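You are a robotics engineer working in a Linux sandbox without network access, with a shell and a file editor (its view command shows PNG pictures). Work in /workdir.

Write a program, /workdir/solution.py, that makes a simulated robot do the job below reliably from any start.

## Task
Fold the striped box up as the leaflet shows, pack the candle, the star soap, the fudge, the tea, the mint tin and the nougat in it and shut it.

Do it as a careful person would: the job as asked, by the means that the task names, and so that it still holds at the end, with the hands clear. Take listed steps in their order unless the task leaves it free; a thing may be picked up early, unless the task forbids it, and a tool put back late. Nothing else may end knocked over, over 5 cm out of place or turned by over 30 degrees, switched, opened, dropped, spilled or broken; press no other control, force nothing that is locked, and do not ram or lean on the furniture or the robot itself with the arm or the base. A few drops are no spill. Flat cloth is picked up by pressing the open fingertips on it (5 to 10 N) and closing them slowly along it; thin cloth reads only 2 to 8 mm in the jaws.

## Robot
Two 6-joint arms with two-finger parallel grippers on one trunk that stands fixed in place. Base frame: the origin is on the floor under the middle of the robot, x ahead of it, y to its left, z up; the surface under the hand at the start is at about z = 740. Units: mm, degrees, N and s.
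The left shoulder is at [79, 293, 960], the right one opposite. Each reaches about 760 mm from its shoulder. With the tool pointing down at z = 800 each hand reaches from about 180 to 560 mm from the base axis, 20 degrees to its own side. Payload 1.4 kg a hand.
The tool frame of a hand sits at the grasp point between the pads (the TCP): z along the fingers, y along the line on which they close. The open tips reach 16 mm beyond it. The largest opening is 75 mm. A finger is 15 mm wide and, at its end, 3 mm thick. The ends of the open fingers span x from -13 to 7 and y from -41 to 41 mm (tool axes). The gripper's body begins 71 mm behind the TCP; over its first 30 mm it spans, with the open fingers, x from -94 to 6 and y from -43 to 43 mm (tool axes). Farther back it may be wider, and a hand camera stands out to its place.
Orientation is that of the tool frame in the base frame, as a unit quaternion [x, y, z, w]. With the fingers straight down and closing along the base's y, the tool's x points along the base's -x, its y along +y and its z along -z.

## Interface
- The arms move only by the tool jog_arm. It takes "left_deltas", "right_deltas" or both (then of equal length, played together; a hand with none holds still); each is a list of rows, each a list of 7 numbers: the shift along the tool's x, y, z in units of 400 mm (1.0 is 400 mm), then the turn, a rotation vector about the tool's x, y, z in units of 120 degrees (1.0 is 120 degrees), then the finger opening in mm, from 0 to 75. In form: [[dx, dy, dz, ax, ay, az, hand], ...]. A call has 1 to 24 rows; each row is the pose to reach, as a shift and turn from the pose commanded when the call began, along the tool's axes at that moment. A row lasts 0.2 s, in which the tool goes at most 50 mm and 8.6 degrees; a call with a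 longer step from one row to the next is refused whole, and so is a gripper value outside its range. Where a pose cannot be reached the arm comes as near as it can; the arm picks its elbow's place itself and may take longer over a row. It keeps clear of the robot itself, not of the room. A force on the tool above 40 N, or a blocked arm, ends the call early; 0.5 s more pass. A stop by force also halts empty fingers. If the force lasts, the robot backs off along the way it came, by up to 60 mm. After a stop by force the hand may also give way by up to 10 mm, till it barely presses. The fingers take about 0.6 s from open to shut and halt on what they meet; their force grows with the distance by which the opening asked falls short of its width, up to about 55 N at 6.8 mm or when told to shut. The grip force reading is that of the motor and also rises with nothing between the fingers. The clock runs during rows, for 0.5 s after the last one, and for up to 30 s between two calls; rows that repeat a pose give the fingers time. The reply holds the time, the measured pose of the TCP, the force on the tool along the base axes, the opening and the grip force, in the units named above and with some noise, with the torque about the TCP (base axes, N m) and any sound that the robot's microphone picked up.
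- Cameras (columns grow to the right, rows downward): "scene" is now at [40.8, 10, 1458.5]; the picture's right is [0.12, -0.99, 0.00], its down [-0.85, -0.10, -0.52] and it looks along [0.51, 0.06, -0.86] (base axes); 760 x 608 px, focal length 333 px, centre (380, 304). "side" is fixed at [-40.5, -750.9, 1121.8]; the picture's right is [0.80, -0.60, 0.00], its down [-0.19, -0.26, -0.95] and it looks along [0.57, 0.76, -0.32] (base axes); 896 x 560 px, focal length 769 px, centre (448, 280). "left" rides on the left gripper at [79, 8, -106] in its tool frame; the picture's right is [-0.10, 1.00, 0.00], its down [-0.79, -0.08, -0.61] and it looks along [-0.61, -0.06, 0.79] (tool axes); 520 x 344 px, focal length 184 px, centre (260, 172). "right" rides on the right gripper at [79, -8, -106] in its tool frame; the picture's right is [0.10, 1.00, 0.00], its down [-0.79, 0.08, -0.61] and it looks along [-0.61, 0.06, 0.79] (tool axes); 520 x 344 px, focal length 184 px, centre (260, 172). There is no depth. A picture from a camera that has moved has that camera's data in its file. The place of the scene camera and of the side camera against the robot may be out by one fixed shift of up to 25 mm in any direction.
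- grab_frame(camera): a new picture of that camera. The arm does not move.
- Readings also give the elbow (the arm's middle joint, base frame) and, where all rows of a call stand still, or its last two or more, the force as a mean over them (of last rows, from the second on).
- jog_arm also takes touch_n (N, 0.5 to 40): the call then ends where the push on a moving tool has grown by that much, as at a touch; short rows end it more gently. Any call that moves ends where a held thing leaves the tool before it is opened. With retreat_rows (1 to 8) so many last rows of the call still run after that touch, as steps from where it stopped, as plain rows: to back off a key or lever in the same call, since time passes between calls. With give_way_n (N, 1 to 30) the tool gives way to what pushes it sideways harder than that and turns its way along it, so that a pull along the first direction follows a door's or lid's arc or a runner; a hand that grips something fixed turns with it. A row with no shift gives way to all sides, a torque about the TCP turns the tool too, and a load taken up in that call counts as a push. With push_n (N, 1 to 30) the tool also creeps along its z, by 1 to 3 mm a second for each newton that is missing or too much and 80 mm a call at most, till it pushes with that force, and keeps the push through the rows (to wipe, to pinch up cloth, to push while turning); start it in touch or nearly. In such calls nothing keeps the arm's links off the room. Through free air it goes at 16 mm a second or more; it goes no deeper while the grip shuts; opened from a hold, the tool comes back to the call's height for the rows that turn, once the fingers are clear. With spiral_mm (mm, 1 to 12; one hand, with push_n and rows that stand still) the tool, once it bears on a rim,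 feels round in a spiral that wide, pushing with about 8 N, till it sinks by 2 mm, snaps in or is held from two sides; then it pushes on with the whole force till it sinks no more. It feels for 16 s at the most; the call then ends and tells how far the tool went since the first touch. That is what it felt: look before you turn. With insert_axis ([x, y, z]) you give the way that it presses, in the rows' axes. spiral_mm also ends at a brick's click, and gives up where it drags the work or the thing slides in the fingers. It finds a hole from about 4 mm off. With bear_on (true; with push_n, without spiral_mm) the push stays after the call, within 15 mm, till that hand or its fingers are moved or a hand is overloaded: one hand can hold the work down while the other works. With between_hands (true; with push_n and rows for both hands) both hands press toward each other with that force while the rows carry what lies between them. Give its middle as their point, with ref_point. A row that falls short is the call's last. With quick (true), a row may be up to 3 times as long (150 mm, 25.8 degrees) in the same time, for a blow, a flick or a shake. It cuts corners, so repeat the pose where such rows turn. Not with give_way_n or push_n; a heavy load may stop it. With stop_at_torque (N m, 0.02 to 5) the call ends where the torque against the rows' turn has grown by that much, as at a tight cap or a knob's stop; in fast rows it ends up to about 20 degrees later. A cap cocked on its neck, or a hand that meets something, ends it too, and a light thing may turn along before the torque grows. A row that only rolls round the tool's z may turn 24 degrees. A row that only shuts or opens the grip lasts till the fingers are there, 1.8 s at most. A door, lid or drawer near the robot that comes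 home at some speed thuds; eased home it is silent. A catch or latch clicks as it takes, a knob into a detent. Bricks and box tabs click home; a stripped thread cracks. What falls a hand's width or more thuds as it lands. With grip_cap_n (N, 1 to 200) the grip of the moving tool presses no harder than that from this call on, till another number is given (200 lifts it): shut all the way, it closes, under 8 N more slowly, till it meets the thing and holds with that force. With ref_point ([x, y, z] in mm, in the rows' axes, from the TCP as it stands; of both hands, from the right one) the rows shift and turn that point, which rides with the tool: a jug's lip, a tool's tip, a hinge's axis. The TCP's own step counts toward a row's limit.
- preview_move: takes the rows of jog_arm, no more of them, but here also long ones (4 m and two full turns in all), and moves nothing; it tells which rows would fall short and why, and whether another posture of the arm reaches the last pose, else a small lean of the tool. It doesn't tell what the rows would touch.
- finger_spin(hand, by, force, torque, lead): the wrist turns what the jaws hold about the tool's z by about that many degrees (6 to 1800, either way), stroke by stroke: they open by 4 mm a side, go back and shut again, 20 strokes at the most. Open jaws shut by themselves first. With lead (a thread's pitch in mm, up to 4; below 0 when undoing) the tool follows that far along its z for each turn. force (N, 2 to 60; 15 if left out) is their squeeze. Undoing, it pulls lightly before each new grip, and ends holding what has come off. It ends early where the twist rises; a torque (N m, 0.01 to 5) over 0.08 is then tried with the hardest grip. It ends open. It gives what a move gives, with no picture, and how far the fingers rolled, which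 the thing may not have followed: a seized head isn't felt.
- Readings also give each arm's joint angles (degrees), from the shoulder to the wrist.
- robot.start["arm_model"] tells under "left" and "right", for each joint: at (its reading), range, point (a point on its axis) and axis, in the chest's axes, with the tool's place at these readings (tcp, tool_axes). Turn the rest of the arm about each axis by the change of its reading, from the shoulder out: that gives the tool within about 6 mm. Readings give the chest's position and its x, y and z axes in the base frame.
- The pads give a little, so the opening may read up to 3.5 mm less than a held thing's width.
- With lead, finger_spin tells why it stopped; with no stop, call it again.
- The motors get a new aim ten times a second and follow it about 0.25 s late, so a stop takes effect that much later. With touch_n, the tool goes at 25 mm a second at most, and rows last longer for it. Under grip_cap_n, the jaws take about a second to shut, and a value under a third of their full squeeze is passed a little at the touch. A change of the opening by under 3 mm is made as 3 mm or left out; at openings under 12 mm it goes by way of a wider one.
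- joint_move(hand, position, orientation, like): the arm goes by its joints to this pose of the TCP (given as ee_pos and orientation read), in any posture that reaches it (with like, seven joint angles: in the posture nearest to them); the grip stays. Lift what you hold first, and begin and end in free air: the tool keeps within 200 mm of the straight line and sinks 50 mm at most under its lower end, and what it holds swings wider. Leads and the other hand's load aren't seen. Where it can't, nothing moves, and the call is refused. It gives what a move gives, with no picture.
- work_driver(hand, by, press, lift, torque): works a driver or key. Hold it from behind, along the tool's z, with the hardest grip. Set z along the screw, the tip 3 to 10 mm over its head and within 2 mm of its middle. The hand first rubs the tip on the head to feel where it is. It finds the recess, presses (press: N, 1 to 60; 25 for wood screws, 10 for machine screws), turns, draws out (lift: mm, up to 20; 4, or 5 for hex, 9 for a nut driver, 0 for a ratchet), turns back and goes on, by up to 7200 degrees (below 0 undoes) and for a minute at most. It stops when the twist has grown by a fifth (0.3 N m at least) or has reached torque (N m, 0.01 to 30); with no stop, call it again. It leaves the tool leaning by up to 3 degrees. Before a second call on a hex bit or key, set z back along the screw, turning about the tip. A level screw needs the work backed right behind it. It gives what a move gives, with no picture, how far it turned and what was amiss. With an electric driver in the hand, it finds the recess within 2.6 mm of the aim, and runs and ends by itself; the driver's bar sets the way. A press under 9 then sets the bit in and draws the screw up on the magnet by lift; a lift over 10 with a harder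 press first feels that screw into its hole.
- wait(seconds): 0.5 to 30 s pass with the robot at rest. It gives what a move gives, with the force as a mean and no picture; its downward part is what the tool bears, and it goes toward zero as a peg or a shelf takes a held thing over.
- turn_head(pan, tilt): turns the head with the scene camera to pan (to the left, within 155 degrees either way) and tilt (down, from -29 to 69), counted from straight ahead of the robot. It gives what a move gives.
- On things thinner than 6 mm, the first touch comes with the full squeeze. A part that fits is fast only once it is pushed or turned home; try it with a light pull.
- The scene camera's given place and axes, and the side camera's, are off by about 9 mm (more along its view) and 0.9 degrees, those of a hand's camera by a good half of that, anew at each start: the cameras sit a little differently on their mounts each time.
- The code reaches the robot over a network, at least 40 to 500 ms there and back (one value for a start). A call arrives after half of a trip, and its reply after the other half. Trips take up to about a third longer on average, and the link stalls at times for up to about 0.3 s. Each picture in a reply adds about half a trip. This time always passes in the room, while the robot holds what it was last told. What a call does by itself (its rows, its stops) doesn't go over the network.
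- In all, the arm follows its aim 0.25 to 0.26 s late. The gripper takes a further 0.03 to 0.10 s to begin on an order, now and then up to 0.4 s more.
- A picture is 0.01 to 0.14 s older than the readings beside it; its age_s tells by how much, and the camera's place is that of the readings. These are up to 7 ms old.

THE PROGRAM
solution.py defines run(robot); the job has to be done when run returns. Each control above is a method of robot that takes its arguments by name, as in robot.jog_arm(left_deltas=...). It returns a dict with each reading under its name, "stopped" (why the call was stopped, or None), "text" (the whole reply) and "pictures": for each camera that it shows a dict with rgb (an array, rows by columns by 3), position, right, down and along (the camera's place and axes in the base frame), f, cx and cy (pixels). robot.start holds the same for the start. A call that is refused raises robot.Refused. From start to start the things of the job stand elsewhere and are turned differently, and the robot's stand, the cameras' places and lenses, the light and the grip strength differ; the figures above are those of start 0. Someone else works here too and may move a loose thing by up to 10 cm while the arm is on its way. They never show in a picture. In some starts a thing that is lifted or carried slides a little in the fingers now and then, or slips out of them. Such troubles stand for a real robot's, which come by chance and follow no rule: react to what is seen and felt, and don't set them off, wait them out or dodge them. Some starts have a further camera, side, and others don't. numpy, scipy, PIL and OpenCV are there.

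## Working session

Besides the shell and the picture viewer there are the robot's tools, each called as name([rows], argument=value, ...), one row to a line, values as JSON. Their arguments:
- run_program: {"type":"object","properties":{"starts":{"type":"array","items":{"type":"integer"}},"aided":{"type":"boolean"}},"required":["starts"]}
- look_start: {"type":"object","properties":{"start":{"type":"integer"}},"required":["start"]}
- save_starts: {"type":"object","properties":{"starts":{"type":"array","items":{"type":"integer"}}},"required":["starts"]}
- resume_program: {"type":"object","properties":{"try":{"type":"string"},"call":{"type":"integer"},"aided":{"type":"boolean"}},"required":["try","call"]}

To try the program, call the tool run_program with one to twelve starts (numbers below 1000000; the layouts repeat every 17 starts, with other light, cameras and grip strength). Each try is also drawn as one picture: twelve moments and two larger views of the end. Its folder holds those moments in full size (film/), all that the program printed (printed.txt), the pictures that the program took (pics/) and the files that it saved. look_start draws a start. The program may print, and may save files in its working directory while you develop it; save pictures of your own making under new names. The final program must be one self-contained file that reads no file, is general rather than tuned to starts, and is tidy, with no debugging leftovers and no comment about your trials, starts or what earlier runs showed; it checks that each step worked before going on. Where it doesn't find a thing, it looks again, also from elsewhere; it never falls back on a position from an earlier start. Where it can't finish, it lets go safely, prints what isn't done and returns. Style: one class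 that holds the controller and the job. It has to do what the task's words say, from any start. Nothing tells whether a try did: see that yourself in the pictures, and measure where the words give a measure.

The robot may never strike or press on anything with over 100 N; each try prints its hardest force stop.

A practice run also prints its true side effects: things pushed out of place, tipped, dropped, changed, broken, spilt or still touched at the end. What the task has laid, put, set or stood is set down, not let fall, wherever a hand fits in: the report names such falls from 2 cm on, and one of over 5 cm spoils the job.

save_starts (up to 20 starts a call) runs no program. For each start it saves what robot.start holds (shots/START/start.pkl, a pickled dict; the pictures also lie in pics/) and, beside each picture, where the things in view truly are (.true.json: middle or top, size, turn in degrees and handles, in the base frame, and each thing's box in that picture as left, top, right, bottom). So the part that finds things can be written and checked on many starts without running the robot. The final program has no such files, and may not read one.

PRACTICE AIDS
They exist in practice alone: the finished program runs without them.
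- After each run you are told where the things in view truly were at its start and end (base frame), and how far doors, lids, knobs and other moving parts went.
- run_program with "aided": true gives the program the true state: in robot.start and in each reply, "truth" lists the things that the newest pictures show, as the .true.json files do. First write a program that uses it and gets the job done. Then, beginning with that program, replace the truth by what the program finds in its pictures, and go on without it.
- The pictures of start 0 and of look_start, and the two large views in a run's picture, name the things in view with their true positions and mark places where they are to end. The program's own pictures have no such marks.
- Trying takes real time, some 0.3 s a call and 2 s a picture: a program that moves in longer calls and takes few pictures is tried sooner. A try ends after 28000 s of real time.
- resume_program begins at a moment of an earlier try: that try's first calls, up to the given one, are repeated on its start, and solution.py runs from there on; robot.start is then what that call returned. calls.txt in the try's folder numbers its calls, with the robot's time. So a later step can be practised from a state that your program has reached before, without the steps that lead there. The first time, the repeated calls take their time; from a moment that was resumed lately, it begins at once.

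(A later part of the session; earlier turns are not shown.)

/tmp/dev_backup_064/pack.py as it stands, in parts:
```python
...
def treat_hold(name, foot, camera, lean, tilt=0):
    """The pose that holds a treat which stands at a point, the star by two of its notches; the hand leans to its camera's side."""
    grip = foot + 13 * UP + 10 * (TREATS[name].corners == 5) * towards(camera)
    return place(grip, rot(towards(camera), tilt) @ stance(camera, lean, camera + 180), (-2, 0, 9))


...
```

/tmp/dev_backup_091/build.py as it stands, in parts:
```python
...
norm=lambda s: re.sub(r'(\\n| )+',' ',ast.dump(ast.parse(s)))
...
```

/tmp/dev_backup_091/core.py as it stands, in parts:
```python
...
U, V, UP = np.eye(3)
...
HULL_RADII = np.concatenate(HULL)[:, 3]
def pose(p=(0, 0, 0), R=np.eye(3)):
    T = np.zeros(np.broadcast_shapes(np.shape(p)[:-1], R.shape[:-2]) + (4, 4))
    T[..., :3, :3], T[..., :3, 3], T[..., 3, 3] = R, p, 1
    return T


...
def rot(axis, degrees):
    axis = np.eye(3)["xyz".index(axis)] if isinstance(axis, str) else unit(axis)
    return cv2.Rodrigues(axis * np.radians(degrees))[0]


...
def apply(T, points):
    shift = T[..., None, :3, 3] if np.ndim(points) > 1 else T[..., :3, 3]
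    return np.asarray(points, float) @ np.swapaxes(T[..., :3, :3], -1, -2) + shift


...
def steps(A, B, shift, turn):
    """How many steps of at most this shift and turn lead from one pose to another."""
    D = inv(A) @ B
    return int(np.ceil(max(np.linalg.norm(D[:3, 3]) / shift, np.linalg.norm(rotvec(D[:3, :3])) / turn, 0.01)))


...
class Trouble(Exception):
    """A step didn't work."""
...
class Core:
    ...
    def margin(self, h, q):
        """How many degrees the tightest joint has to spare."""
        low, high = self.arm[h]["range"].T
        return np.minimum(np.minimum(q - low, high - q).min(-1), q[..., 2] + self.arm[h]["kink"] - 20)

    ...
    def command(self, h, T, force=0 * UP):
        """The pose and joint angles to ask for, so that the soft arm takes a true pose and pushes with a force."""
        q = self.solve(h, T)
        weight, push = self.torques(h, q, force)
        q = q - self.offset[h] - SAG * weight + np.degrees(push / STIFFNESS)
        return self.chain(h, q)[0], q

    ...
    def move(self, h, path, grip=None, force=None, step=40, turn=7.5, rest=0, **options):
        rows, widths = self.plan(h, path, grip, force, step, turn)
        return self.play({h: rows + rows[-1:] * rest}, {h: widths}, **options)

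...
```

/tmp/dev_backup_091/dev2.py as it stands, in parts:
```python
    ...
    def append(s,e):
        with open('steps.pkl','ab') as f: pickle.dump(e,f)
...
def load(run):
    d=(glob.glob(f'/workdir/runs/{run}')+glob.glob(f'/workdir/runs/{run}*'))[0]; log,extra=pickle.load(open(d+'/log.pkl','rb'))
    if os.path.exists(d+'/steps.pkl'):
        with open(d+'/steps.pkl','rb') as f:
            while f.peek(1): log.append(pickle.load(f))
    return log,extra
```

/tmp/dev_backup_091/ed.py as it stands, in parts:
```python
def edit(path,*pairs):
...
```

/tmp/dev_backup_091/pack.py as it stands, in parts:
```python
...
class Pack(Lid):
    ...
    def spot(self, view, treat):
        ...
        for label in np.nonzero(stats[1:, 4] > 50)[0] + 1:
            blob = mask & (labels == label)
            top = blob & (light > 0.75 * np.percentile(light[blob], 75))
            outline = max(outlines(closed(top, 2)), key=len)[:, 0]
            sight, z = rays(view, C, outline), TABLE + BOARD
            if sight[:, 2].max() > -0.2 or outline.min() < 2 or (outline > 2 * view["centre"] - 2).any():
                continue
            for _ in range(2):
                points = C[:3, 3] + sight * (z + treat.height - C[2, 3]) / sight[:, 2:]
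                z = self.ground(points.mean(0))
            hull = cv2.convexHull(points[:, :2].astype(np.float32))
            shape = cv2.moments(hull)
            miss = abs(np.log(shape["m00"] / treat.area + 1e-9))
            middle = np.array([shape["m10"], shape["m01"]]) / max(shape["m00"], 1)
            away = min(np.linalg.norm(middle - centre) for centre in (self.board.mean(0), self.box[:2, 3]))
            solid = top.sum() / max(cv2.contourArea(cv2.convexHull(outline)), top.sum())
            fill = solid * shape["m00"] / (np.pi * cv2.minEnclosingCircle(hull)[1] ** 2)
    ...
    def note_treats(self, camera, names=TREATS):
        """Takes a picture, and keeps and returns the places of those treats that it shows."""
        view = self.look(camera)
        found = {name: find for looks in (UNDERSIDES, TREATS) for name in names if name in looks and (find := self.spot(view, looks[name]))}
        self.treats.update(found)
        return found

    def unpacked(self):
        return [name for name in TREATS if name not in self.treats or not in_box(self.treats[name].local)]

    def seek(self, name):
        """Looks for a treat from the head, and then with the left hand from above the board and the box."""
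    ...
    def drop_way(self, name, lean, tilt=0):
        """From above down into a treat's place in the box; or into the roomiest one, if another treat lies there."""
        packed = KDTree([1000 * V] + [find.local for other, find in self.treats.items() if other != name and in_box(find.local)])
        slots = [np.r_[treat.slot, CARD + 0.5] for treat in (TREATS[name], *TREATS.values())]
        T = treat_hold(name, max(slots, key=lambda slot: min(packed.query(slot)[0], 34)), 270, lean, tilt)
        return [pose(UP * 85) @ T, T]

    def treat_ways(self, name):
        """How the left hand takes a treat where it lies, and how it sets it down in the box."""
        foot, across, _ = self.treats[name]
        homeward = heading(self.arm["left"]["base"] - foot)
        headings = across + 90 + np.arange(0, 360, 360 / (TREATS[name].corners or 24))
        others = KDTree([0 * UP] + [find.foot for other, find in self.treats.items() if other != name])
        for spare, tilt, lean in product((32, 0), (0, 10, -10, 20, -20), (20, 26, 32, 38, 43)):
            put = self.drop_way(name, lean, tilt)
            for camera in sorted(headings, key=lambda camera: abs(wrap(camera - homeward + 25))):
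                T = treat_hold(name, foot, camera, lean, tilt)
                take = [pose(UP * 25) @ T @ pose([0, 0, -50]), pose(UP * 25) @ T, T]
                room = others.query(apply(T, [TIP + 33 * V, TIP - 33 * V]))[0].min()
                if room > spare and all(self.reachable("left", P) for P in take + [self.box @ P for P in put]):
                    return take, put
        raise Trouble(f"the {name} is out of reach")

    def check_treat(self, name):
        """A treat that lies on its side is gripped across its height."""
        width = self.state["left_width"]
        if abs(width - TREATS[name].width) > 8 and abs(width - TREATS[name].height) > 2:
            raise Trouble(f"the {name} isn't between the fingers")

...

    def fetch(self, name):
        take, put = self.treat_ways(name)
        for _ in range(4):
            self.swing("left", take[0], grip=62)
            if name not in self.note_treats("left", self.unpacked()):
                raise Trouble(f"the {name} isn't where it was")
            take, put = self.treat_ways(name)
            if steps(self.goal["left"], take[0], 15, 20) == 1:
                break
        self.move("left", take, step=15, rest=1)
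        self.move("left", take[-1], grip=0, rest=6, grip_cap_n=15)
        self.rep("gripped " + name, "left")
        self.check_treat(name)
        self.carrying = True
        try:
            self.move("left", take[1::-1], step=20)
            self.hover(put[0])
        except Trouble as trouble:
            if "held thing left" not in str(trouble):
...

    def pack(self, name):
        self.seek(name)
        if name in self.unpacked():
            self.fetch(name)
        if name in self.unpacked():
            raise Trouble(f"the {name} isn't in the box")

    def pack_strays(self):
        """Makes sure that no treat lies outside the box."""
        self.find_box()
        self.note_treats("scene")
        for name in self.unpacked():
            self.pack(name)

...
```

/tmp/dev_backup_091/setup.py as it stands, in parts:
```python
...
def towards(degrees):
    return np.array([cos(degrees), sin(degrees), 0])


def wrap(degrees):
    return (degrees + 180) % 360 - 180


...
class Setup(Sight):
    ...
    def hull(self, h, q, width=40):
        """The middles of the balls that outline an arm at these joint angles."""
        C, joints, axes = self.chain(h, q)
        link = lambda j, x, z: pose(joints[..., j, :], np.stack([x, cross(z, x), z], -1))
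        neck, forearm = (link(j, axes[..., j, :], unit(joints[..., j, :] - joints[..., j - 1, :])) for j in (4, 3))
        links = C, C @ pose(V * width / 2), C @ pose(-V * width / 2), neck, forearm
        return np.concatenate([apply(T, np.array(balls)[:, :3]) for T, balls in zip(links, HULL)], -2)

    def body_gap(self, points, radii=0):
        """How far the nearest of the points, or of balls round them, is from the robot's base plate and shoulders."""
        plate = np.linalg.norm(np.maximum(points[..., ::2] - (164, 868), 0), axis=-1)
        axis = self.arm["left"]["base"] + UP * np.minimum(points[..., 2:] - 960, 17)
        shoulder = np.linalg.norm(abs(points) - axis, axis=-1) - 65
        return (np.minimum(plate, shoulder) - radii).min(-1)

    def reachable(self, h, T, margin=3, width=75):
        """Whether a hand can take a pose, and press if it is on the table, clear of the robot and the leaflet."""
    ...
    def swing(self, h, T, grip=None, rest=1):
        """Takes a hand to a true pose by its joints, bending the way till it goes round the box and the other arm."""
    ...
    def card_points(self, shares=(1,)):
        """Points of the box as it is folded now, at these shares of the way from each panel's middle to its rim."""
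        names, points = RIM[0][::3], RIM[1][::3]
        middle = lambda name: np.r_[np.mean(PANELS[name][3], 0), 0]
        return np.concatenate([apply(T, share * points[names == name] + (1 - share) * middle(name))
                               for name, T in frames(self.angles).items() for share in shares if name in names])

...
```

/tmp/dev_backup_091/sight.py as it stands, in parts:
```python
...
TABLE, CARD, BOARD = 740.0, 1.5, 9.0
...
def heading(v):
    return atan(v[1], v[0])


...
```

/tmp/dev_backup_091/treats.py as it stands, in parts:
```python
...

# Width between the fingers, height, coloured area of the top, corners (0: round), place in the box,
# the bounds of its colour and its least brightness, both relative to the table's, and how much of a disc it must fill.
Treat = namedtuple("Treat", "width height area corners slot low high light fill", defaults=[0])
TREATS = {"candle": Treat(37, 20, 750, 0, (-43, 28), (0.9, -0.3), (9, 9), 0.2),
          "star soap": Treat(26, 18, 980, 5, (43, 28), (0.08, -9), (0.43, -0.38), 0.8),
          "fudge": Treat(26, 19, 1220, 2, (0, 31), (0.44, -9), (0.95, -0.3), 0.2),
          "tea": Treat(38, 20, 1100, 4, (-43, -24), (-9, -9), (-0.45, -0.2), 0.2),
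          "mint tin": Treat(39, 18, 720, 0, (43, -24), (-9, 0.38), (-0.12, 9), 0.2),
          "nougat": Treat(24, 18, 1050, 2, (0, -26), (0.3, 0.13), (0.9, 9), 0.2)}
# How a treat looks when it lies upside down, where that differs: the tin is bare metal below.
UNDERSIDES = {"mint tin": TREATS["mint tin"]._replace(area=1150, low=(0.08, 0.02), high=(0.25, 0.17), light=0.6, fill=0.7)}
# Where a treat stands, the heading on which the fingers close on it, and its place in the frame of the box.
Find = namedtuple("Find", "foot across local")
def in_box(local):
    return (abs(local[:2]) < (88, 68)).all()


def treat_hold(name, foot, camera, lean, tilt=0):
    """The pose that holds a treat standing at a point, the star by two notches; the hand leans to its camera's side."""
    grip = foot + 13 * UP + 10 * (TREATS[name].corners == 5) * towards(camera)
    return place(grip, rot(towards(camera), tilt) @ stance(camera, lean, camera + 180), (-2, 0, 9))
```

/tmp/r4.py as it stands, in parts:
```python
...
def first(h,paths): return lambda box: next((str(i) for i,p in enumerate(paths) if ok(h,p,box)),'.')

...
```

View /workdir/v/a.png

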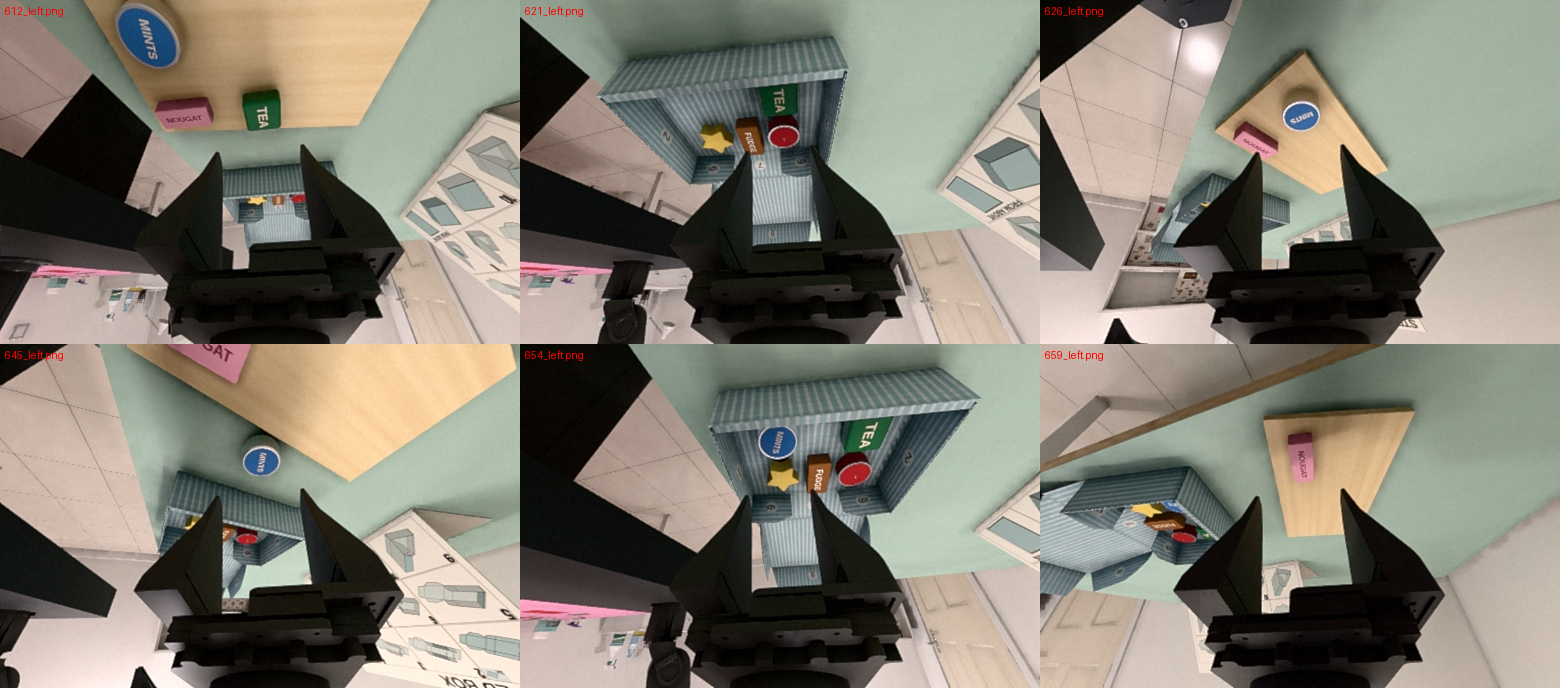

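```bash
cd /workdir; cat > dev/rm.py <<'EOF_PY'
import sys,pickle,glob; sys.path.insert(0,'/workdir/dev')
from pack import *
np.set_printoptions(precision=0,suppress=True,linewidth=200)
def state(run,k=15):
    b=Pack.__new__(Pack); b.__dict__.update(pickle.load(open(glob.glob(f'/workdir/runs/{run}/{k}.state')[0],'rb'))); b.caution={'body':0,'other arm':0}; b.allowance=0
    return b
if __name__=='__main__':
    for r in sorted(glob.glob('/workdir/runs/090_start*')):
        try: b=state(r.split('/')[-1])
        except Exception as e: continue
        print(r[-9:],b.box[:2,3],heading(b.box[:3,0])%360//1,b.board.mean(0),[ [l for l in (0,10,15,20,26,32,38,43) if all(b.reachable('left',b.box@P) for P in b.drop_way(n,l))] for n in ('candle','nougat')])
    b=state('090_start1014'); b.clear=np.full((1,1),999.)
    for lean in (-10,0,10,20,32):
        print('lean',lean)
        for cam in (170,-10):
            T=treat_hold('nougat',np.array([313,117,749.]),cam,lean)
            take = [pose(UP * 25) @ T @ pose([0, 0, -50]), pose(UP * 25) @ T, T]
            for P in take:
                C,q=b.command('left',P); balls=b.hull('left',q,75)
                print('  ',cam,b.reachable('left',P),q,b.margin('left',q).round(),b.body_gap(balls,HULL_RADII).round(),np.linalg.norm(apply(C,b.arm['left']['wrist'])[:2]).round())
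    print(b.arm['left']['range'])
EOF_PY
python dev/rm.py
```

```text
start1001 [ 358. -115.] 177.0 [345. 105.] [[26, 32, 38, 43], [10, 15, 20, 26, 32, 38, 43]]
start1003 [391. -96.] 185.0 [450. 121.] [[26, 32, 38, 43], [10, 15, 20, 26, 32, 38, 43]]
start1004 [359. -78.] 176.0 [438. 195.] [[20, 26, 32, 38, 43], [0, 10, 15, 20, 26, 32, 38, 43]]
start1008 [411. -44.] 176.0 [577. 145.] [[26, 32, 38, 43], [0, 10, 15, 20, 26, 32, 38, 43]]
start1010 [ 345. -139.] 181.0 [422.  69.] [[32, 38, 43], [10, 15, 20, 26, 32, 38, 43]]
start1013 [395. -67.] 175.0 [356. 197.] [[26, 32, 38, 43], [10, 15, 20, 26, 32, 38, 43]]
start1017 [391. -63.] 174.0 [406. 161.] [[26, 32, 38, 43], [0, 10, 15, 20, 26, 32, 38, 43]]
start1018 [ 377. -124.] 175.0 [346. 103.] [[32, 38, 43], [15, 20, 26, 32, 38, 43]]
start1019 [393. -70.] 174.0 [418. 152.] [[26, 32, 38, 43], [0, 10, 15, 20, 26, 32, 38, 43]]
start1072 [385. -82.] 161.0 [444. 206.] [[32, 38, 43], [10, 15, 20, 26, 32, 38, 43]]
0_start91 [ 370. -101.] 166.0 [491. 113.] [[32, 38, 43], [10, 15, 20, 26, 32, 38, 43]]Traceback (most recent call last):
  File "/workdir/dev/rm.py", line 12, in <module>
    b=state('090_start1014'); b.clear=np.full((1,1),999.)
  File "/workdir/dev/rm.py", line 5, in state
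    b=Pack.__new__(Pack); b.__dict__.update(pickle.load(open(glob.glob(f'/workdir/runs/{run}/{k}.state')[0],'rb'))); b.caution={'body':0,'other arm':0}; b.allowance=0
                                                             ~~~~~~~~~~~~~~~~~~~~~~~~~~~~~~~~~~~~~~~~~~~^^^
IndexError: list index out of range
```

```bash
cd /workdir; sed -i "s/090_start1014/090_start1013/" dev/rm.py; python dev/rm.py | tail -40
```

```text
   170 True [-30.  35.  92.  61.  93. -19.] 27.0 136.0 413.0
   170 True [-31.  39.  98.  50.  93. -19.] 38.0 96.0 406.0
   170 True [-31.  42.  99.  46.  93. -19.] 42.0 84.0 406.0
   -10 False [-44.   3. 136.  31.  84. 148.] -30.0 42.0 272.0
   -10 False [-43.  13. 139.  17.  84. 149.] -31.0 44.0 280.0
   -10 False [-43.  19. 141.  10.  84. 149.] -31.0 44.0 280.0
lean 0
   170 True [-33.  25. 105.  48.  89. -21.] 40.0 107.0 379.0
   170 True [-33.  31. 109.  38.  89. -21.] 50.0 70.0 379.0
   170 True [-33.  34. 111.  33.  89. -21.] 55.0 59.0 379.0
   -10 False [-39.  10. 125.  43.  89. 152.] -34.0 65.0 305.0
   -10 False [-39.  18. 129.  31.  89. 152.] -34.0 57.0 305.0
   -10 False [-39.  22. 131.  25.  89. 152.] -34.0 57.0 305.0
lean 10
   170 True [-35.  15. 117.  36.  85. -24.] 52.0 77.0 343.0
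   170 True [-35.  23. 120.  25.  85. -23.] 55.0 43.0 351.0
   170 True [-35.  27. 122.  20.  85. -23.] 53.0 36.0 351.0
   -10 False [-36.  19. 113.  55.  94. 156.] -38.0 89.0 339.0
   -10 False [-37.  24. 119.  44.  94. 155.] -37.0 68.0 332.0
   -10 False [-37.  28. 121.  38.  94. 155.] -37.0 69.0 332.0
lean 20
   170 True [-39.   7. 129.  24.  79. -26.] 46.0 46.0 309.0
   170 True [-37.  17. 130.  12.  80. -25.] 45.0 21.0 324.0
   170 True [-37.  22. 132.   6.  80. -25.] 43.0 20.0 324.0
   -10 False [-33.  29. 100.  68.  97. 160.] -42.0 112.0 374.0
   -10 False [-34.  31. 108.  57.  97. 158.] -40.0 82.0 359.0
   -10 False [-34.  35. 110.  52.  97. 158.] -40.0 82.0 359.0
lean 32
   170 True [-44.  -1. 143.   9.  72. -29.] 32.0 12.0 270.0
   170 True [-41.  12. 142.  -4.  73. -26.] 33.0 6.0 292.0
   170 True [-41.  18. 143. -12.  73. -26.] 32.0 6.0 292.0
   -10 False [-30.  42.  83.  84. 100. 164.] -46.0 139.0 415.0
   -10 False [-32.  41.  94.  72. 101. 163.] -45.0 102.0 392.0
   -10 False [-32.  45.  96.  68. 101. 163.] -45.0 100.0 392.0
[[-148.  173.]
 [ -88.  118.]
 [   2.  175.]
 [ -88.   88.]
 [   2.  178.]
 [-118.  118.]]
```

```bash
cd /workdir; cat dev/replay.py | head -30; ls runs/090_start1014; cat runs/091_start96/pics/703_scene.json | head -c 600; grep -n "def room" -A12 dev/setup.py; grep -n "def chart" -A32 dev/setup.py
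```

```text
# replays recorded replies to a built program and prints a digest of its calls: python replay.py FILE RUN
import sys,pickle,importlib.util,re,time,glob; sys.path.insert(0,'/workdir/dev')
import numpy as np
from dev2 import load
spec=importlib.util.spec_from_file_location('s',sys.argv[1]); S=importlib.util.module_from_spec(spec); spec.loader.exec_module(S)
run=sys.argv[2]; log,_=load(run); txt=open(f'/workdir/runs/{run}/log.txt').read()
notes={int(n):'\n'.join(eval(t)) if t.endswith(']') else t[2:] for n,t in re.findall(r"^(\d+) \d+s    # (.*)$",txt,re.M)}
class R:
    class Refused(Exception): pass
    start=pickle.load(open(f"/workdir/shots/{int(run.split('start')[1])%17}/start.pkl",'rb')); i=0; out=[]
    def __getattr__(s,name):
        def f(**k):
            while s.i<len(log) and log[s.i]['name']!=name: s.i+=1
            if s.i>=len(log): raise SystemExit
            e=log[s.i]; s.i+=1
            s.out.append((s.i,name,np.concatenate([np.ravel(v) for v in k.values() if not isinstance(v,str)]+[[0]])))
            r=dict(e['state'],text=notes.get(e['n'],''),pictures=e['pic']); r.setdefault('stopped',None)
            return r
        return f
t=time.time()
try: S.run(R())
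except SystemExit: pass
pickle.dump(R.out,open(sys.argv[1]+'.out','wb')); print(len(R.out),len(log),time.time()-t)
1.state
2.state
calls.txt
film
film.png
log.pkl
log.txt
pics
printed.txt
solution.py
steps.pkl
{"position": [38.4, -14.9, 1457.0], "right": [-0.1743, -0.9847, 0.0], "down": [-0.8521, 0.1508, -0.5012], "along": [0.4935, -0.0874, -0.8654], "f": 289.9, "cx": 380.0, "cy": 304.0, "age_s": 0.037}387:    def room(self, points, chart, radii=0):
388-        """How far the nearest of the points, or of balls round them, is from what a chart shows."""
389-        cells = np.clip(self.cells(points), 0, np.array(chart.shape) - 1)
390-        return (chart[cells[..., 0], cells[..., 1]] - radii).min(-1) + self.allowance
391-
392-    def card_points(self, shares=(1,)):
393-        """Points of the box as it is folded now, at these shares of the way from each panel's middle to its rim."""
394-        names, points = RIM[0][::3], RIM[1][::3]
395-        middle = lambda name: np.r_[np.mean(PANELS[name][3], 0), 0]
396-        return np.concatenate([apply(T, share * points[names == name] + (1 - share) * middle(name))
397-                               for name, T in frames(self.angles).items() for share in shares if name in names])
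398-
399-    def box_room(self, stands):
339:    def chart(self, views):
340-        """Maps the table's front edge, and the distance from all that is on it (free) or all but the board (clear).
341-
342-        Where several views show a spot, the last one counts."""
343-        chroma, lit = 0, False
344-        for view in views:
345-            colour, shown = (self.from_above(view, image, MAP_CORNER, MAP_SIZE, scale=MAP_CELL) for image in (view["chroma"], self.beside_arms(view)))
346-            chroma, lit = np.where(shown[..., None] > 0.5, colour, chroma), lit | (shown > 0.5)
347-        table = opened((np.linalg.norm(chroma, axis=2) < 0.06) & lit, 1)
348-        card, board = np.zeros_like(table), np.zeros_like(table)
349-        for *_, outline in PANELS.values():
350-            cv2.fillPoly(card, [self.cells(apply(self.box, np.c_[outline, np.zeros(len(outline))]))[:, ::-1]], 1)
351-        taken = ((table == 0) & (cv2.dilate(card, disc(4)) == 0) & lit).astype(np.uint8)
352-        wood = (chroma[..., 0] - chroma[..., 1] > 0.2) & lit
353-        columns = np.arange(*self.cells([(0, -600), (0, 400)])[:, 1])
354-        first = table.argmax(0)[columns]
355-        bare = (first > 0) & (cv2.dilate(card, disc(7))[first, columns] == 0)
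356-        self.edge = MAP_CORNER[0] + MAP_CELL * np.percentile(first[bare], 20)
357-        for mask in taken, wood:
358-            mask[:self.cells([(self.edge + 12, 0)])[0, 0]] = 0
359-        self.board = self.find_board(wood)
360-        cv2.fillPoly(board, [self.cells(self.board)[:, ::-1]], 1)
361-        taken = closed(opened(taken, 2), 4) & (1 - cv2.dilate(board, disc(9)))
362-        self.free, self.clear = (MAP_CELL * np.float32(distance_transform_edt(1 - mask) - distance_transform_edt(mask)) for mask in (taken | board, taken))
363-
364-    def beside_arms(self, view):
365-        """Where a picture is lit and shows neither arm."""
366-        C, lit = self.camera(view), view["lit"].copy()
367-        for h in HANDS:
368-            joints = self.chain(h, view["joints"][h])[1]
369-            for point in np.linspace(joints[:-1], joints[1:], 12).reshape(-1, 3):
370-                radius = 75 * view["f"] / max((point - C[:3, 3]) @ C[:3, 2], 100)
371-                cv2.circle(lit, project(view, C, point).astype(int), int(radius), 0, -1)
```

View /workdir/runs/091_start96/pics/703_scene.png

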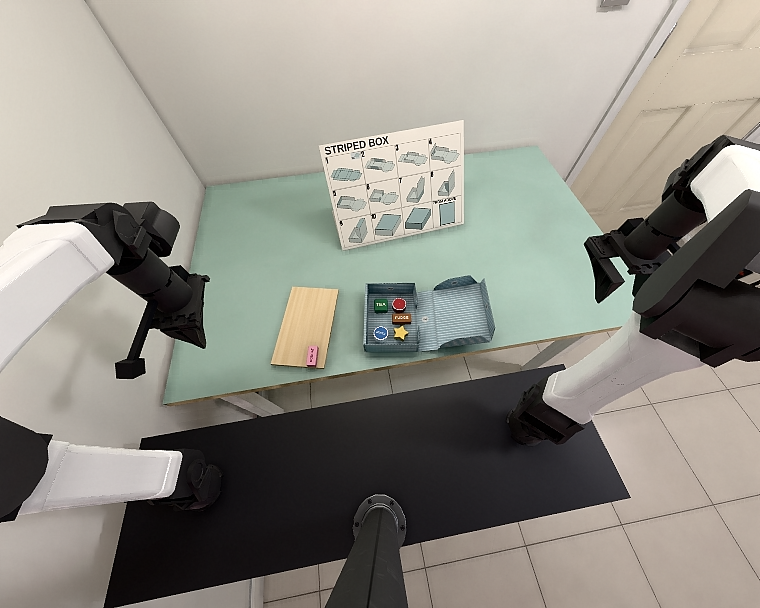

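```bash
cd /workdir; cat > /tmp/t1.py <<'EOF_PY'
import sys; sys.path.insert(0,'/workdir/dev')
from rm import *
b=state('090_start1014',2); print(b.offset, b.edge, b.board)
for yaw in (165,170,175,180):
    b.box=pose([385,-102,740],rot('z',yaw))
    print(yaw,[(l,t) for t in (0,10,-10,20,-20) for l in (10,15,20,26,32,38,43) if all(b.reachable('left',b.box@P) for P in b.drop_way('nougat',l,t))])
for x,y in (313,117),(303,117),(293,110),(327,116):
  for cam in (160,170,180):
    ok=[]
    for t in (0,10,-10,20,-20):
      for lean in (10,15,20,26,32,38,43):
        T=treat_hold('nougat',np.array([x,y,749.]),cam,lean,t)
        take = [pose(UP * 25) @ T @ pose([0, 0, -50]), pose(UP * 25) @ T, T]
        if all(b.reachable('left',P) for P in take): ok.append((lean,t))
    print(x,y,cam,ok)
EOF_PY
python /tmp/t1.py
```

```text
{'left': array([ 1., -1.,  0.,  1.,  1.,  5.]), 'right': array([ 1., -1.,  1., -1.,  1.,  3.])} 258.0 [[512.  37.]
 [272.  95.]
 [306. 236.]
 [546. 179.]]
165 [(10, 0), (15, 0), (20, 0), (26, 0), (32, 0), (38, 0), (43, 0), (26, 10), (32, 10), (38, 10), (43, 10), (10, -10), (15, -10), (20, -10), (26, -10), (32, -10), (38, -10), (43, -10), (43, 20), (10, -20), (15, -20), (20, -20), (26, -20), (32, -20), (38, -20), (43, -20)]
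170 [(10, 0), (15, 0), (20, 0), (26, 0), (32, 0), (38, 0), (43, 0), (20, 10), (26, 10), (32, 10), (38, 10), (43, 10), (10, -10), (15, -10), (20, -10), (26, -10), (32, -10), (38, -10), (43, -10), (38, 20), (43, 20), (10, -20), (15, -20), (20, -20), (26, -20), (32, -20), (38, -20), (43, -20)]
175 [(10, 0), (15, 0), (20, 0), (26, 0), (32, 0), (38, 0), (43, 0), (20, 10), (26, 10), (32, 10), (38, 10), (43, 10), (10, -10), (15, -10), (20, -10), (26, -10), (32, -10), (38, -10), (43, -10), (32, 20), (38, 20), (43, 20), (10, -20), (15, -20), (20, -20), (26, -20), (32, -20), (38, -20), (43, -20)]
180 [(10, 0), (15, 0), (20, 0), (26, 0), (32, 0), (38, 0), (43, 0), (20, 10), (26, 10), (32, 10), (38, 10), (43, 10), (10, -10), (15, -10), (20, -10), (26, -10), (32, -10), (38, -10), (43, -10), (26, 20), (32, 20), (38, 20), (43, 20), (10, -20), (15, -20), (20, -20), (26, -20), (32, -20), (38, -20), (43, -20)]
313 117 160 [(10, 0), (15, 0), (20, 0), (10, 10), (15, 10), (20, 10), (26, 10), (10, -10), (15, -10), (20, -10), (10, 20), (15, 20), (20, 20), (26, 20), (32, 20), (10, -20), (15, -20)]
313 117 170 [(10, 0), (15, 0), (20, 0), (10, 10), (15, 10), (20, 10), (10, -10), (15, -10), (10, 20), (15, 20), (20, 20), (10, -20), (15, -20)]
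313 117 180 [(10, 0), (15, 0), (20, 0), (10, 10), (15, 10), (20, 10), (10, -10), (15, -10), (20, -10), (10, 20), (15, 20), (20, 20), (10, -20), (15, -20), (20, -20)]
303 117 160 [(10, 0), (15, 0), (10, 10), (15, 10), (20, 10), (10, -10), (10, 20), (15, 20), (20, 20)]
303 117 170 [(10, 0), (10, 10), (15, 10), (10, -10), (10, 20), (15, 20), (10, -20)]
303 117 180 [(10, 0), (10, 10), (15, 10), (10, -10), (10, 20), (15, 20), (10, -20)]
293 110 160 [(10, 0), (10, 10), (10, 20), (15, 20)]
293 110 170 [(10, 10), (10, 20)]
293 110 180 []
327 116 160 [(10, 0), (15, 0), (20, 0), (26, 0), (32, 0), (10, 10), (15, 10), (20, 10), (26, 10), (32, 10), (10, -10), (15, -10), (20, -10), (26, -10), (32, -10), (10, 20), (15, 20), (20, 20), (26, 20), (32, 20), (10, -20), (15, -20), (20, -20), (26, -20)]
327 116 170 [(10, 0), (15, 0), (20, 0), (26, 0), (32, 0), (10, 10), (15, 10), (20, 10), (26, 10), (32, 10), (10, -10), (15, -10), (20, -10), (26, -10), (10, 20), (15, 20), (20, 20), (26, 20), (32, 20), (10, -20), (15, -20), (20, -20), (26, -20)]
327 116 180 [(10, 0), (15, 0), (20, 0), (26, 0), (32, 0), (10, 10), (15, 10), (20, 10), (26, 10), (32, 10), (10, -10), (15, -10), (20, -10), (26, -10), (32, -10), (10, 20), (15, 20), (20, 20), (26, 20), (32, 20), (10, -20), (15, -20), (20, -20), (26, -20)]
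```

```bash
cd /workdir; cat > /tmp/t2.py <<'EOF_PY'
import sys; sys.path.insert(0,'/workdir/dev')
from rm import *
b=state('090_start1014',2); b.clear=np.full((1,1),999.)
b.box=pose([375,-105,740],rot('z',172))
xs=np.arange(220,681,30); ys=np.arange(-60,421,40)
X,Y=np.meshgrid(xs,ys,indexing='ij'); F=np.stack([X,Y,749+0*X],-1).astype(float)
def takeok(cam,lean,t):
    T=pose(F)@treat_hold('nougat',np.zeros(3),cam,lean,t)
    return np.all([b.reachable('left',P) for P in (pose(UP * 25) @ T @ pose([0, 0, -50]), pose(UP * 25) @ T, T)],0)
tilts=(0,10,-10,20,-20)
for name in ('nougat','fudge'):
  put={(l,t):all(b.reachable('left',b.box@P) for P in b.drop_way(name,l,t)) for l in (0,10,20,26,32,38,43) for t in tilts}
  print(name,[k for k,v in put.items() if v])
  if name=='nougat': TK={(c,l,t):takeok(c,l,t) for c in range(0,360,20) for l in (-15,-5,0,5,10,11,17,20,23,26,28,32,38,43) for t in tilts}
  for tag,leans,ds in (('A',(20,26,32,38,43),(0,)),('B',(10,20,26,32,38,43),(0,)),('D',(10,20,26,32,38,43),(0,15))):
    bad=sum(~np.any([TK[c2,l-d,t] for c2 in (c,c+180) for l in leans for t in tilts for d in ds if put[l,t]],0) for c in range(0,180,20))
    print(tag,'y:',ys)
    for x,row in zip(xs,bad): print('  ',x,' '.join(str(v) if v else '.' for v in row))
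EOF_PY
python /tmp/t2.py > /tmp/t2.out; python - <<'EOF_PY'
L=open('/tmp/t2.out').read().split('\n')
for k in (0,52):
    print(L[k])
    for r in range(17): print('   |  '.join(L[k+1+17*j+r][:36].ljust(36) for j in range(3)))
EOF_PY
```

```text
nougat [(0, -10), (0, -20), (10, 0), (10, -10), (10, -20), (20, 0), (20, 10), (20, -10), (20, -20), (26, 0), (26, 10), (26, -10), (26, -20), (32, 0), (32, 10), (32, -10), (32, 20), (32, -20), (38, 0), (38, 10), (38, -10), (38, 20), (38, -20), (43, 0), (43, 10), (43, -10), (43, 20), (43, -20)]
A y: [-60 -20  20  60 100 140 180 22   |  B y: [-60 -20  20  60 100 140 180 22   |  D y: [-60 -20  20  60 100 140 180 22
   220 5 5 5 5 6 5 5 6 6 6 6 5 5       |     220 5 5 5 5 6 5 5 6 6 6 6 5 5       |     220 1 1 1 1 1 1 1 . . . . . .    
   250 3 3 3 3 3 4 4 5 5 5 5 5 4       |     250 3 3 3 3 3 4 4 4 4 4 4 3 3       |     250 . . . . . . . . . . . . .    
   280 3 2 2 2 2 3 3 3 3 3 3 3 3       |     280 2 2 2 2 2 2 2 2 2 2 2 2 2       |     280 . . . . . . . . . . . . .    
   310 1 1 1 1 1 1 . . . . . . .       |     310 . . . . . . . . . . . . .       |     310 . . . . . . . . . . . . .    
   340 . . . . . . . . . . . . .       |     340 . . . . . . . . . . . . .       |     340 . . . . . . . . . . . . .    
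   370 . . . . . . . . . . . . .       |     370 . . . . . . . . . . . . .       |     370 . . . . . . . . . . . . .    
   400 . . . . . . . . . . . . .       |     400 . . . . . . . . . . . . .       |     400 . . . . . . . . . . . . .    
   430 . . . . . . . . . . . . .       |     430 . . . . . . . . . . . . .       |     430 . . . . . . . . . . . . .    
   460 . . . . . . . . . . . . .       |     460 . . . . . . . . . . . . .       |     460 . . . . . . . . . . . . .    
   490 . . . . . . . . . . . . .       |     490 . . . . . . . . . . . . .       |     490 . . . . . . . . . . . . .    
   520 . . . . . . . . . . . . .       |     520 . . . . . . . . . . . . .       |     520 . . . . . . . . . . . . .    
   550 . . . . . . . . . . . . .       |     550 . . . . . . . . . . . . .       |     550 . . . . . . . . . . . . .    
   580 2 1 . . . . . . . . . . .       |     580 2 1 . . . . . . . . . . .       |     580 2 1 . . . . . . . . . . .    
   610 3 1 1 . . . . . . . . . .       |     610 3 1 1 . . . . . . . . . .       |     610 3 1 1 . . . . . . . . . .    
   640 9 3 2 2 . . . . . . . . .       |     640 9 3 2 2 . . . . . . . . .       |     640 9 3 2 2 . . . . . . . . .    
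   670 9 9 5 3 2 2 1 1 1 . . 1 1       |     670 9 9 5 3 2 2 1 1 1 . . 1 1       |     670 9 9 5 3 2 2 1 1 . . . 1 1    
fudge [(10, -10), (10, -20), (20, 0), (20, -10), (20, -20), (26, 0), (26, -10), (26, -20), (32, 0), (32, 10), (32, -10), (32, -20), (38, 0), (38, 10), (38, -10), (38, 20), (38, -20), (43, 0), (43, 10), (43, -10), (43, 20), (43, -20)]
A y: [-60 -20  20  60 100 140 180 22   |  B y: [-60 -20  20  60 100 140 180 22   |  D y: [-60 -20  20  60 100 140 180 22
   220 5 5 5 5 6 6 7 7 7 6 6 5 5       |     220 5 5 5 5 6 6 7 7 6 6 6 5 5       |     220 3 2 1 1 1 1 1 1 2 3 2 . .    
   250 4 4 4 5 5 5 6 6 6 6 6 5 4       |     250 4 4 4 5 5 5 5 5 5 5 4 3 3       |     250 . . . . . . . . . . . . .    
   280 3 3 3 3 4 4 4 4 4 4 4 4 4       |     280 3 3 3 3 3 3 3 3 3 3 3 3 2       |     280 . . . . . . . . . . . . .    
   310 2 1 1 1 1 1 . . . . . . .       |     310 . . . . . . . . . . . . .       |     310 . . . . . . . . . . . . .    
   340 . . . . . . . . . . . . .       |     340 . . . . . . . . . . . . .       |     340 . . . . . . . . . . . . .    
   370 . . . . . . . . . . . . .       |     370 . . . . . . . . . . . . .       |     370 . . . . . . . . . . . . .    
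   400 . . . . . . . . . . . . .       |     400 . . . . . . . . . . . . .       |     400 . . . . . . . . . . . . .    
   430 . . . . . . . . . . . . .       |     430 . . . . . . . . . . . . .       |     430 . . . . . . . . . . . . .    
   460 . . . . . . . . . . . . .       |     460 . . . . . . . . . . . . .       |     460 . . . . . . . . . . . . .    
   490 . . . . . . . . . . . . .       |     490 . . . . . . . . . . . . .       |     490 . . . . . . . . . . . . .    
   520 . . . . . . . . . . . . .       |     520 . . . . . . . . . . . . .       |     520 . . . . . . . . . . . . .    
   550 . . . . . . . . . . . . .       |     550 . . . . . . . . . . . . .       |     550 . . . . . . . . . . . . .    
   580 2 1 . . . . . . . . . . .       |     580 2 1 . . . . . . . . . . .       |     580 2 1 . . . . . . . . . . .    
   610 3 1 1 . . . . . . . . . .       |     610 3 1 1 . . . . . . . . . .       |     610 3 1 1 . . . . . . . . . .    
   640 9 3 2 2 . . . . . . . . .       |     640 9 3 2 2 . . . . . . . . .       |     640 9 3 2 2 . . . . . . . . .    
   670 9 9 5 3 2 2 1 1 1 . . 1 1       |     670 9 9 5 3 2 2 1 1 1 . . 1 1       |     670 9 9 5 3 2 2 1 1 . . . 1 1    
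```

```bash
cd /workdir/dev; cat ed.py; python - <<'EOF_PY'
from ed import edit
edit('treats.py',
'''# Width between the fingers, height, coloured area of the top, corners (0: round), place in the box,
# the bounds of its colour and its least brightness, both relative to the table's, and how much of a disc it must fill.
Treat = namedtuple("Treat", "width height area corners slot low high light fill", defaults=[0])
TREATS = {"candle": Treat(37, 20, 750, 0, (-43, 28), (0.9, -0.3), (9, 9), 0.2),
          "star soap": Treat(26, 18, 980, 5, (43, 28), (0.08, -9), (0.43, -0.38), 0.8),
          "fudge": Treat(26, 19, 1220, 2, (0, 31), (0.44, -9), (0.95, -0.3), 0.2),
          "tea": Treat(38, 20, 1100, 4, (-43, -24), (-9, -9), (-0.45, -0.2), 0.2),
          "mint tin": Treat(39, 18, 720, 0, (43, -24), (-9, 0.38), (-0.12, 9), 0.2),
          "nougat": Treat(24, 18, 1050, 2, (0, -26), (0.3, 0.13), (0.9, 9), 0.2)}''',
'''# Width between the fingers, size, coloured area of the top, corners (0: round), place in the box,
# the bounds of its colour and its least brightness, both relative to the table's, and how much of a disc it must fill.
Treat = namedtuple("Treat", "width size area corners slot low high light fill", defaults=[0])
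TREATS = {"candle": Treat(37, (37, 37, 20), 750, 0, (-43, 28), (0.9, -0.3), (9, 9), 0.2),
          "star soap": Treat(26, (40, 40, 18), 980, 5, (43, 28), (0.08, -9), (0.43, -0.38), 0.8),
          "fudge": Treat(26, (26, 52, 19), 1220, 2, (0, 31), (0.44, -9), (0.95, -0.3), 0.2),
          "tea": Treat(38, (38, 38, 20), 1100, 4, (-43, -24), (-9, -9), (-0.45, -0.2), 0.2),
          "mint tin": Treat(39, (39, 39, 18), 720, 0, (43, -24), (-9, 0.38), (-0.12, 9), 0.2),
          "nougat": Treat(24, (24, 52, 18), 1050, 2, (0, -26), (0.3, 0.13), (0.9, 9), 0.2)}''',
'''def treat_hold(''',
'''def treat_rim(name, find):
    """Points round the foot of a treat."""
    half = np.divide(TREATS[name].size, 2)
    ring = 1.2 * half[1] * np.array([towards(angle) for angle in range(0, 360, 15)])
    return find.foot + ring.clip(-half, half) @ rot("z", find.across).T


def treat_hold(''')
edit('pack.py',
'z + treat.height - C','z + treat.size[2] - C',
'abs(width - TREATS[name].height) > 2','abs(width - TREATS[name].size[2]) > 2',
('    def treat_ways(self, name):','    def check_treat'),
'''    def spare_openings(self, name, headings):
        """For each heading of the camera: how much wider than a treat the fingers can come down, clear of its neighbours."""
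        card = apply(self.box, self.card_points())
        others = [treat_rim(other, find) for other, find in self.treats.items() if other != name]
        around = np.concatenate([card[card[:, 2] > TABLE + 15], *others]) - self.treats[name].foot
        for camera in headings:
            along, aside, _ = (around @ rot("z", camera)).T
            yield camera, 2 * abs(aside[abs(along - 4) < 18]).min(initial=99) - 20 - TREATS[name].size[0]

    def treat_ways(self, name):
        """How the left hand takes a treat where it lies, how it sets it down in the box, and the opening to spare.

        Close to the robot it takes it with less lean, and the treat comes down on one end first."""
        foot, across, _ = self.treats[name]
        homeward = heading(self.arm["left"]["base"] - foot)
        headings = across + 90 + np.arange(0, 360, 360 / (TREATS[name].corners or 24))
        spares = dict(self.spare_openings(name, sorted(headings, key=lambda camera: abs(wrap(camera - homeward + 25)))))
        for least, slant in (22, 0), (SNUG, 0), (SNUG, 15), (-99, 0), (-99, 15):
            for tilt, lean in product((0, 10, -10, 20, -20), (20, 26, 32, 38, 43, 10)):
                put = [pose(UP * slant / 4) @ T for T in self.drop_way(name, lean, tilt)]
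                if not all(self.reachable("left", self.box @ T) for T in put):
                    continue
                for camera, spare in spares.items():
                    T = treat_hold(name, foot, camera, lean - slant, tilt)
                    take = [pose(UP * 25) @ T @ pose([0, 0, -50]), pose(UP * 25) @ T, T]
                    if spare > least and all(self.reachable("left", P) for P in take):
                        return take, put, spare
        raise Trouble(f"the {name} is out of reach")

''',
('    def fetch(self, name):','        self.move("left", take[-1], grip=0'),
'''    def aim_at(self, name):
        """Brings the left hand over a treat, and returns the ways for it by what the hand's camera shows there."""
        take, put, spare = self.treat_ways(name)
        for _ in range(4):
            self.swing("left", take[0], grip=62)
            if name not in self.note_treats("left", self.unpacked()):
                raise Trouble(f"the {name} isn't where it was")
            take, put, spare = self.treat_ways(name)
            if steps(self.goal["left"], take[0], 15, 20) == 1:
                break
        return take, put, spare

    def fetch(self, name, take, put, spare):
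        self.move("left", take, grip=min(TREATS[name].size[0] + max(spare, SNUG), 62), step=15, rest=1)
''',
('    def pack(self, name):','    def pack_strays'),
'''    def pack(self, name, patient=True):
        """Packs a treat; where another one lies too close to it for a finger, that one goes first."""
        self.seek(name)
        if name in self.unpacked():
            take, put, spare = self.aim_at(name)
            gaps = {other: np.linalg.norm(find.foot - self.treats[name].foot)
                    for other, find in self.treats.items() if other != name and not in_box(find.local)}
            if patient and spare < SNUG and min(gaps.values(), default=99) < 65:
                for treat in min(gaps, key=gaps.get), name:
                    self.pack(treat, patient=False)
            else:
                self.fetch(name, take, put, spare)
        if name in self.unpacked():
            raise Trouble(f"the {name} isn't in the box")

''')
edit('treats.py','''# Where a treat stands,''','''# The least by which the open fingers are wider than the treat that they take.
SNUG = 11
# Where a treat stands,''')
EOF_PY
sed -n '/def spare_openings/,/def pack_strays/p' pack.py; grep -n "\.height" *.py | head
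```

```text
def edit(path,*pairs):
    s=open('/workdir/dev/'+path).read()
    for a,b in zip(pairs[::2],pairs[1::2]):
        if isinstance(a,tuple):
            i=s.index(a[0]); j=s.index(a[1],i+1) if a[1] else len(s); s=s[:i]+b+s[j:]
        else:
            assert s.count(a)==1,(path,s.count(a),a); s=s.replace(a,b)
    open('/workdir/dev/'+path,'w').write(s)
    def spare_openings(self, name, headings):
        """For each heading of the camera: how much wider than a treat the fingers can come down, clear of its neighbours."""
        card = apply(self.box, self.card_points())
        others = [treat_rim(other, find) for other, find in self.treats.items() if other != name]
        around = np.concatenate([card[card[:, 2] > TABLE + 15], *others]) - self.treats[name].foot
        for camera in headings:
            along, aside, _ = (around @ rot("z", camera)).T
            yield camera, 2 * abs(aside[abs(along - 4) < 18]).min(initial=99) - 20 - TREATS[name].size[0]

    def treat_ways(self, name):
        """How the left hand takes a treat where it lies, how it sets it down in the box, and the opening to spare.

        Close to the robot it takes it with less lean, and the treat comes down on one end first."""
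        foot, across, _ = self.treats[name]
        homeward = heading(self.arm["left"]["base"] - foot)
        headings = across + 90 + np.arange(0, 360, 360 / (TREATS[name].corners or 24))
        spares = dict(self.spare_openings(name, sorted(headings, key=lambda camera: abs(wrap(camera - homeward + 25)))))
        for least, slant in (22, 0), (SNUG, 0), (SNUG, 15), (-99, 0), (-99, 15):
            for tilt, lean in product((0, 10, -10, 20, -20), (20, 26, 32, 38, 43, 10)):
                put = [pose(UP * slant / 4) @ T for T in self.drop_way(name, lean, tilt)]
                if not all(self.reachable("left", self.box @ T) for T in put):
                    continue
                for camera, spare in spares.items():
                    T = treat_hold(name, foot, camera, lean - slant, tilt)
                    take = [pose(UP * 25) @ T @ pose([0, 0, -50]), pose(UP * 25) @ T, T]
                    if spare > least and all(self.reachable("left", P) for P in take):
                        return take, put, spare
        raise Trouble(f"the {name} is out of reach")

    def check_treat(self, name):
        """A treat that lies on its side is gripped across its height."""
        width = self.state["left_width"]
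        if abs(width - TREATS[name].width) > 8 and abs(width - TREATS[name].size[2]) > 2:
            raise Trouble(f"the {name} isn't between the fingers")

    def hover(self, T):
        """Carries a treat to a pose over the box, and on again if the box has moved meanwhile."""
        for _ in range(3):
            box = self.box
            self.swing("left", box @ T)
            self.locate("scene", loose=6)
            if steps(box, self.box, 10, 6) == 1:
                self.box = box
                return
        raise Trouble("the box doesn't stand still")

    def aim_at(self, name):
        """Brings the left hand over a treat, and returns the ways for it by what the hand's camera shows there."""
        take, put, spare = self.treat_ways(name)
        for _ in range(4):
            self.swing("left", take[0], grip=62)
            if name not in self.note_treats("left", self.unpacked()):
                raise Trouble(f"the {name} isn't where it was")
            take, put, spare = self.treat_ways(name)
            if steps(self.goal["left"], take[0], 15, 20) == 1:
                break
        return take, put, spare

    def fetch(self, name, take, put, spare):
        self.move("left", take, grip=min(TREATS[name].size[0] + max(spare, SNUG), 62), step=15, rest=1)
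        self.move("left", take[-1], grip=0, rest=6, grip_cap_n=15)
        self.rep("gripped " + name, "left")
        self.check_treat(name)
        self.carrying = True
        try:
            self.move("left", take[1::-1], step=20)
            self.hover(put[0])
        except Trouble as trouble:
            if "held thing left" not in str(trouble):
                self.swing("left", take[0])
                self.move("left", take[1:], step=15, rest=1)
            raise
        self.go("left", put[1], step=12, rest=1)
        self.rep("put", "left")
        self.check_treat(name)
        self.carrying, self.treats[name] = False, self.find_at(self.tip("left"))
        self.go("left", put[1], grip=self.state["left_width"] + 8, rest=2, grip_cap_n=200)
        self.go("left", put[0], step=20, rest=1)
        self.note_treats("left", [name])
        self.lies(name)

    def pack(self, name, patient=True):
        """Packs a treat; where another one lies too close to it for a finger, that one goes first."""
        self.seek(name)
        if name in self.unpacked():
            take, put, spare = self.aim_at(name)
            gaps = {other: np.linalg.norm(find.foot - self.treats[name].foot)
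                    for other, find in self.treats.items() if other != name and not in_box(find.local)}
            if patient and spare < SNUG and min(gaps.values(), default=99) < 65:
                for treat in min(gaps, key=gaps.get), name:
                    self.pack(treat, patient=False)
            else:
                self.fetch(name, take, put, spare)
        if name in self.unpacked():
            raise Trouble(f"the {name} isn't in the box")

    def pack_strays(self):
```

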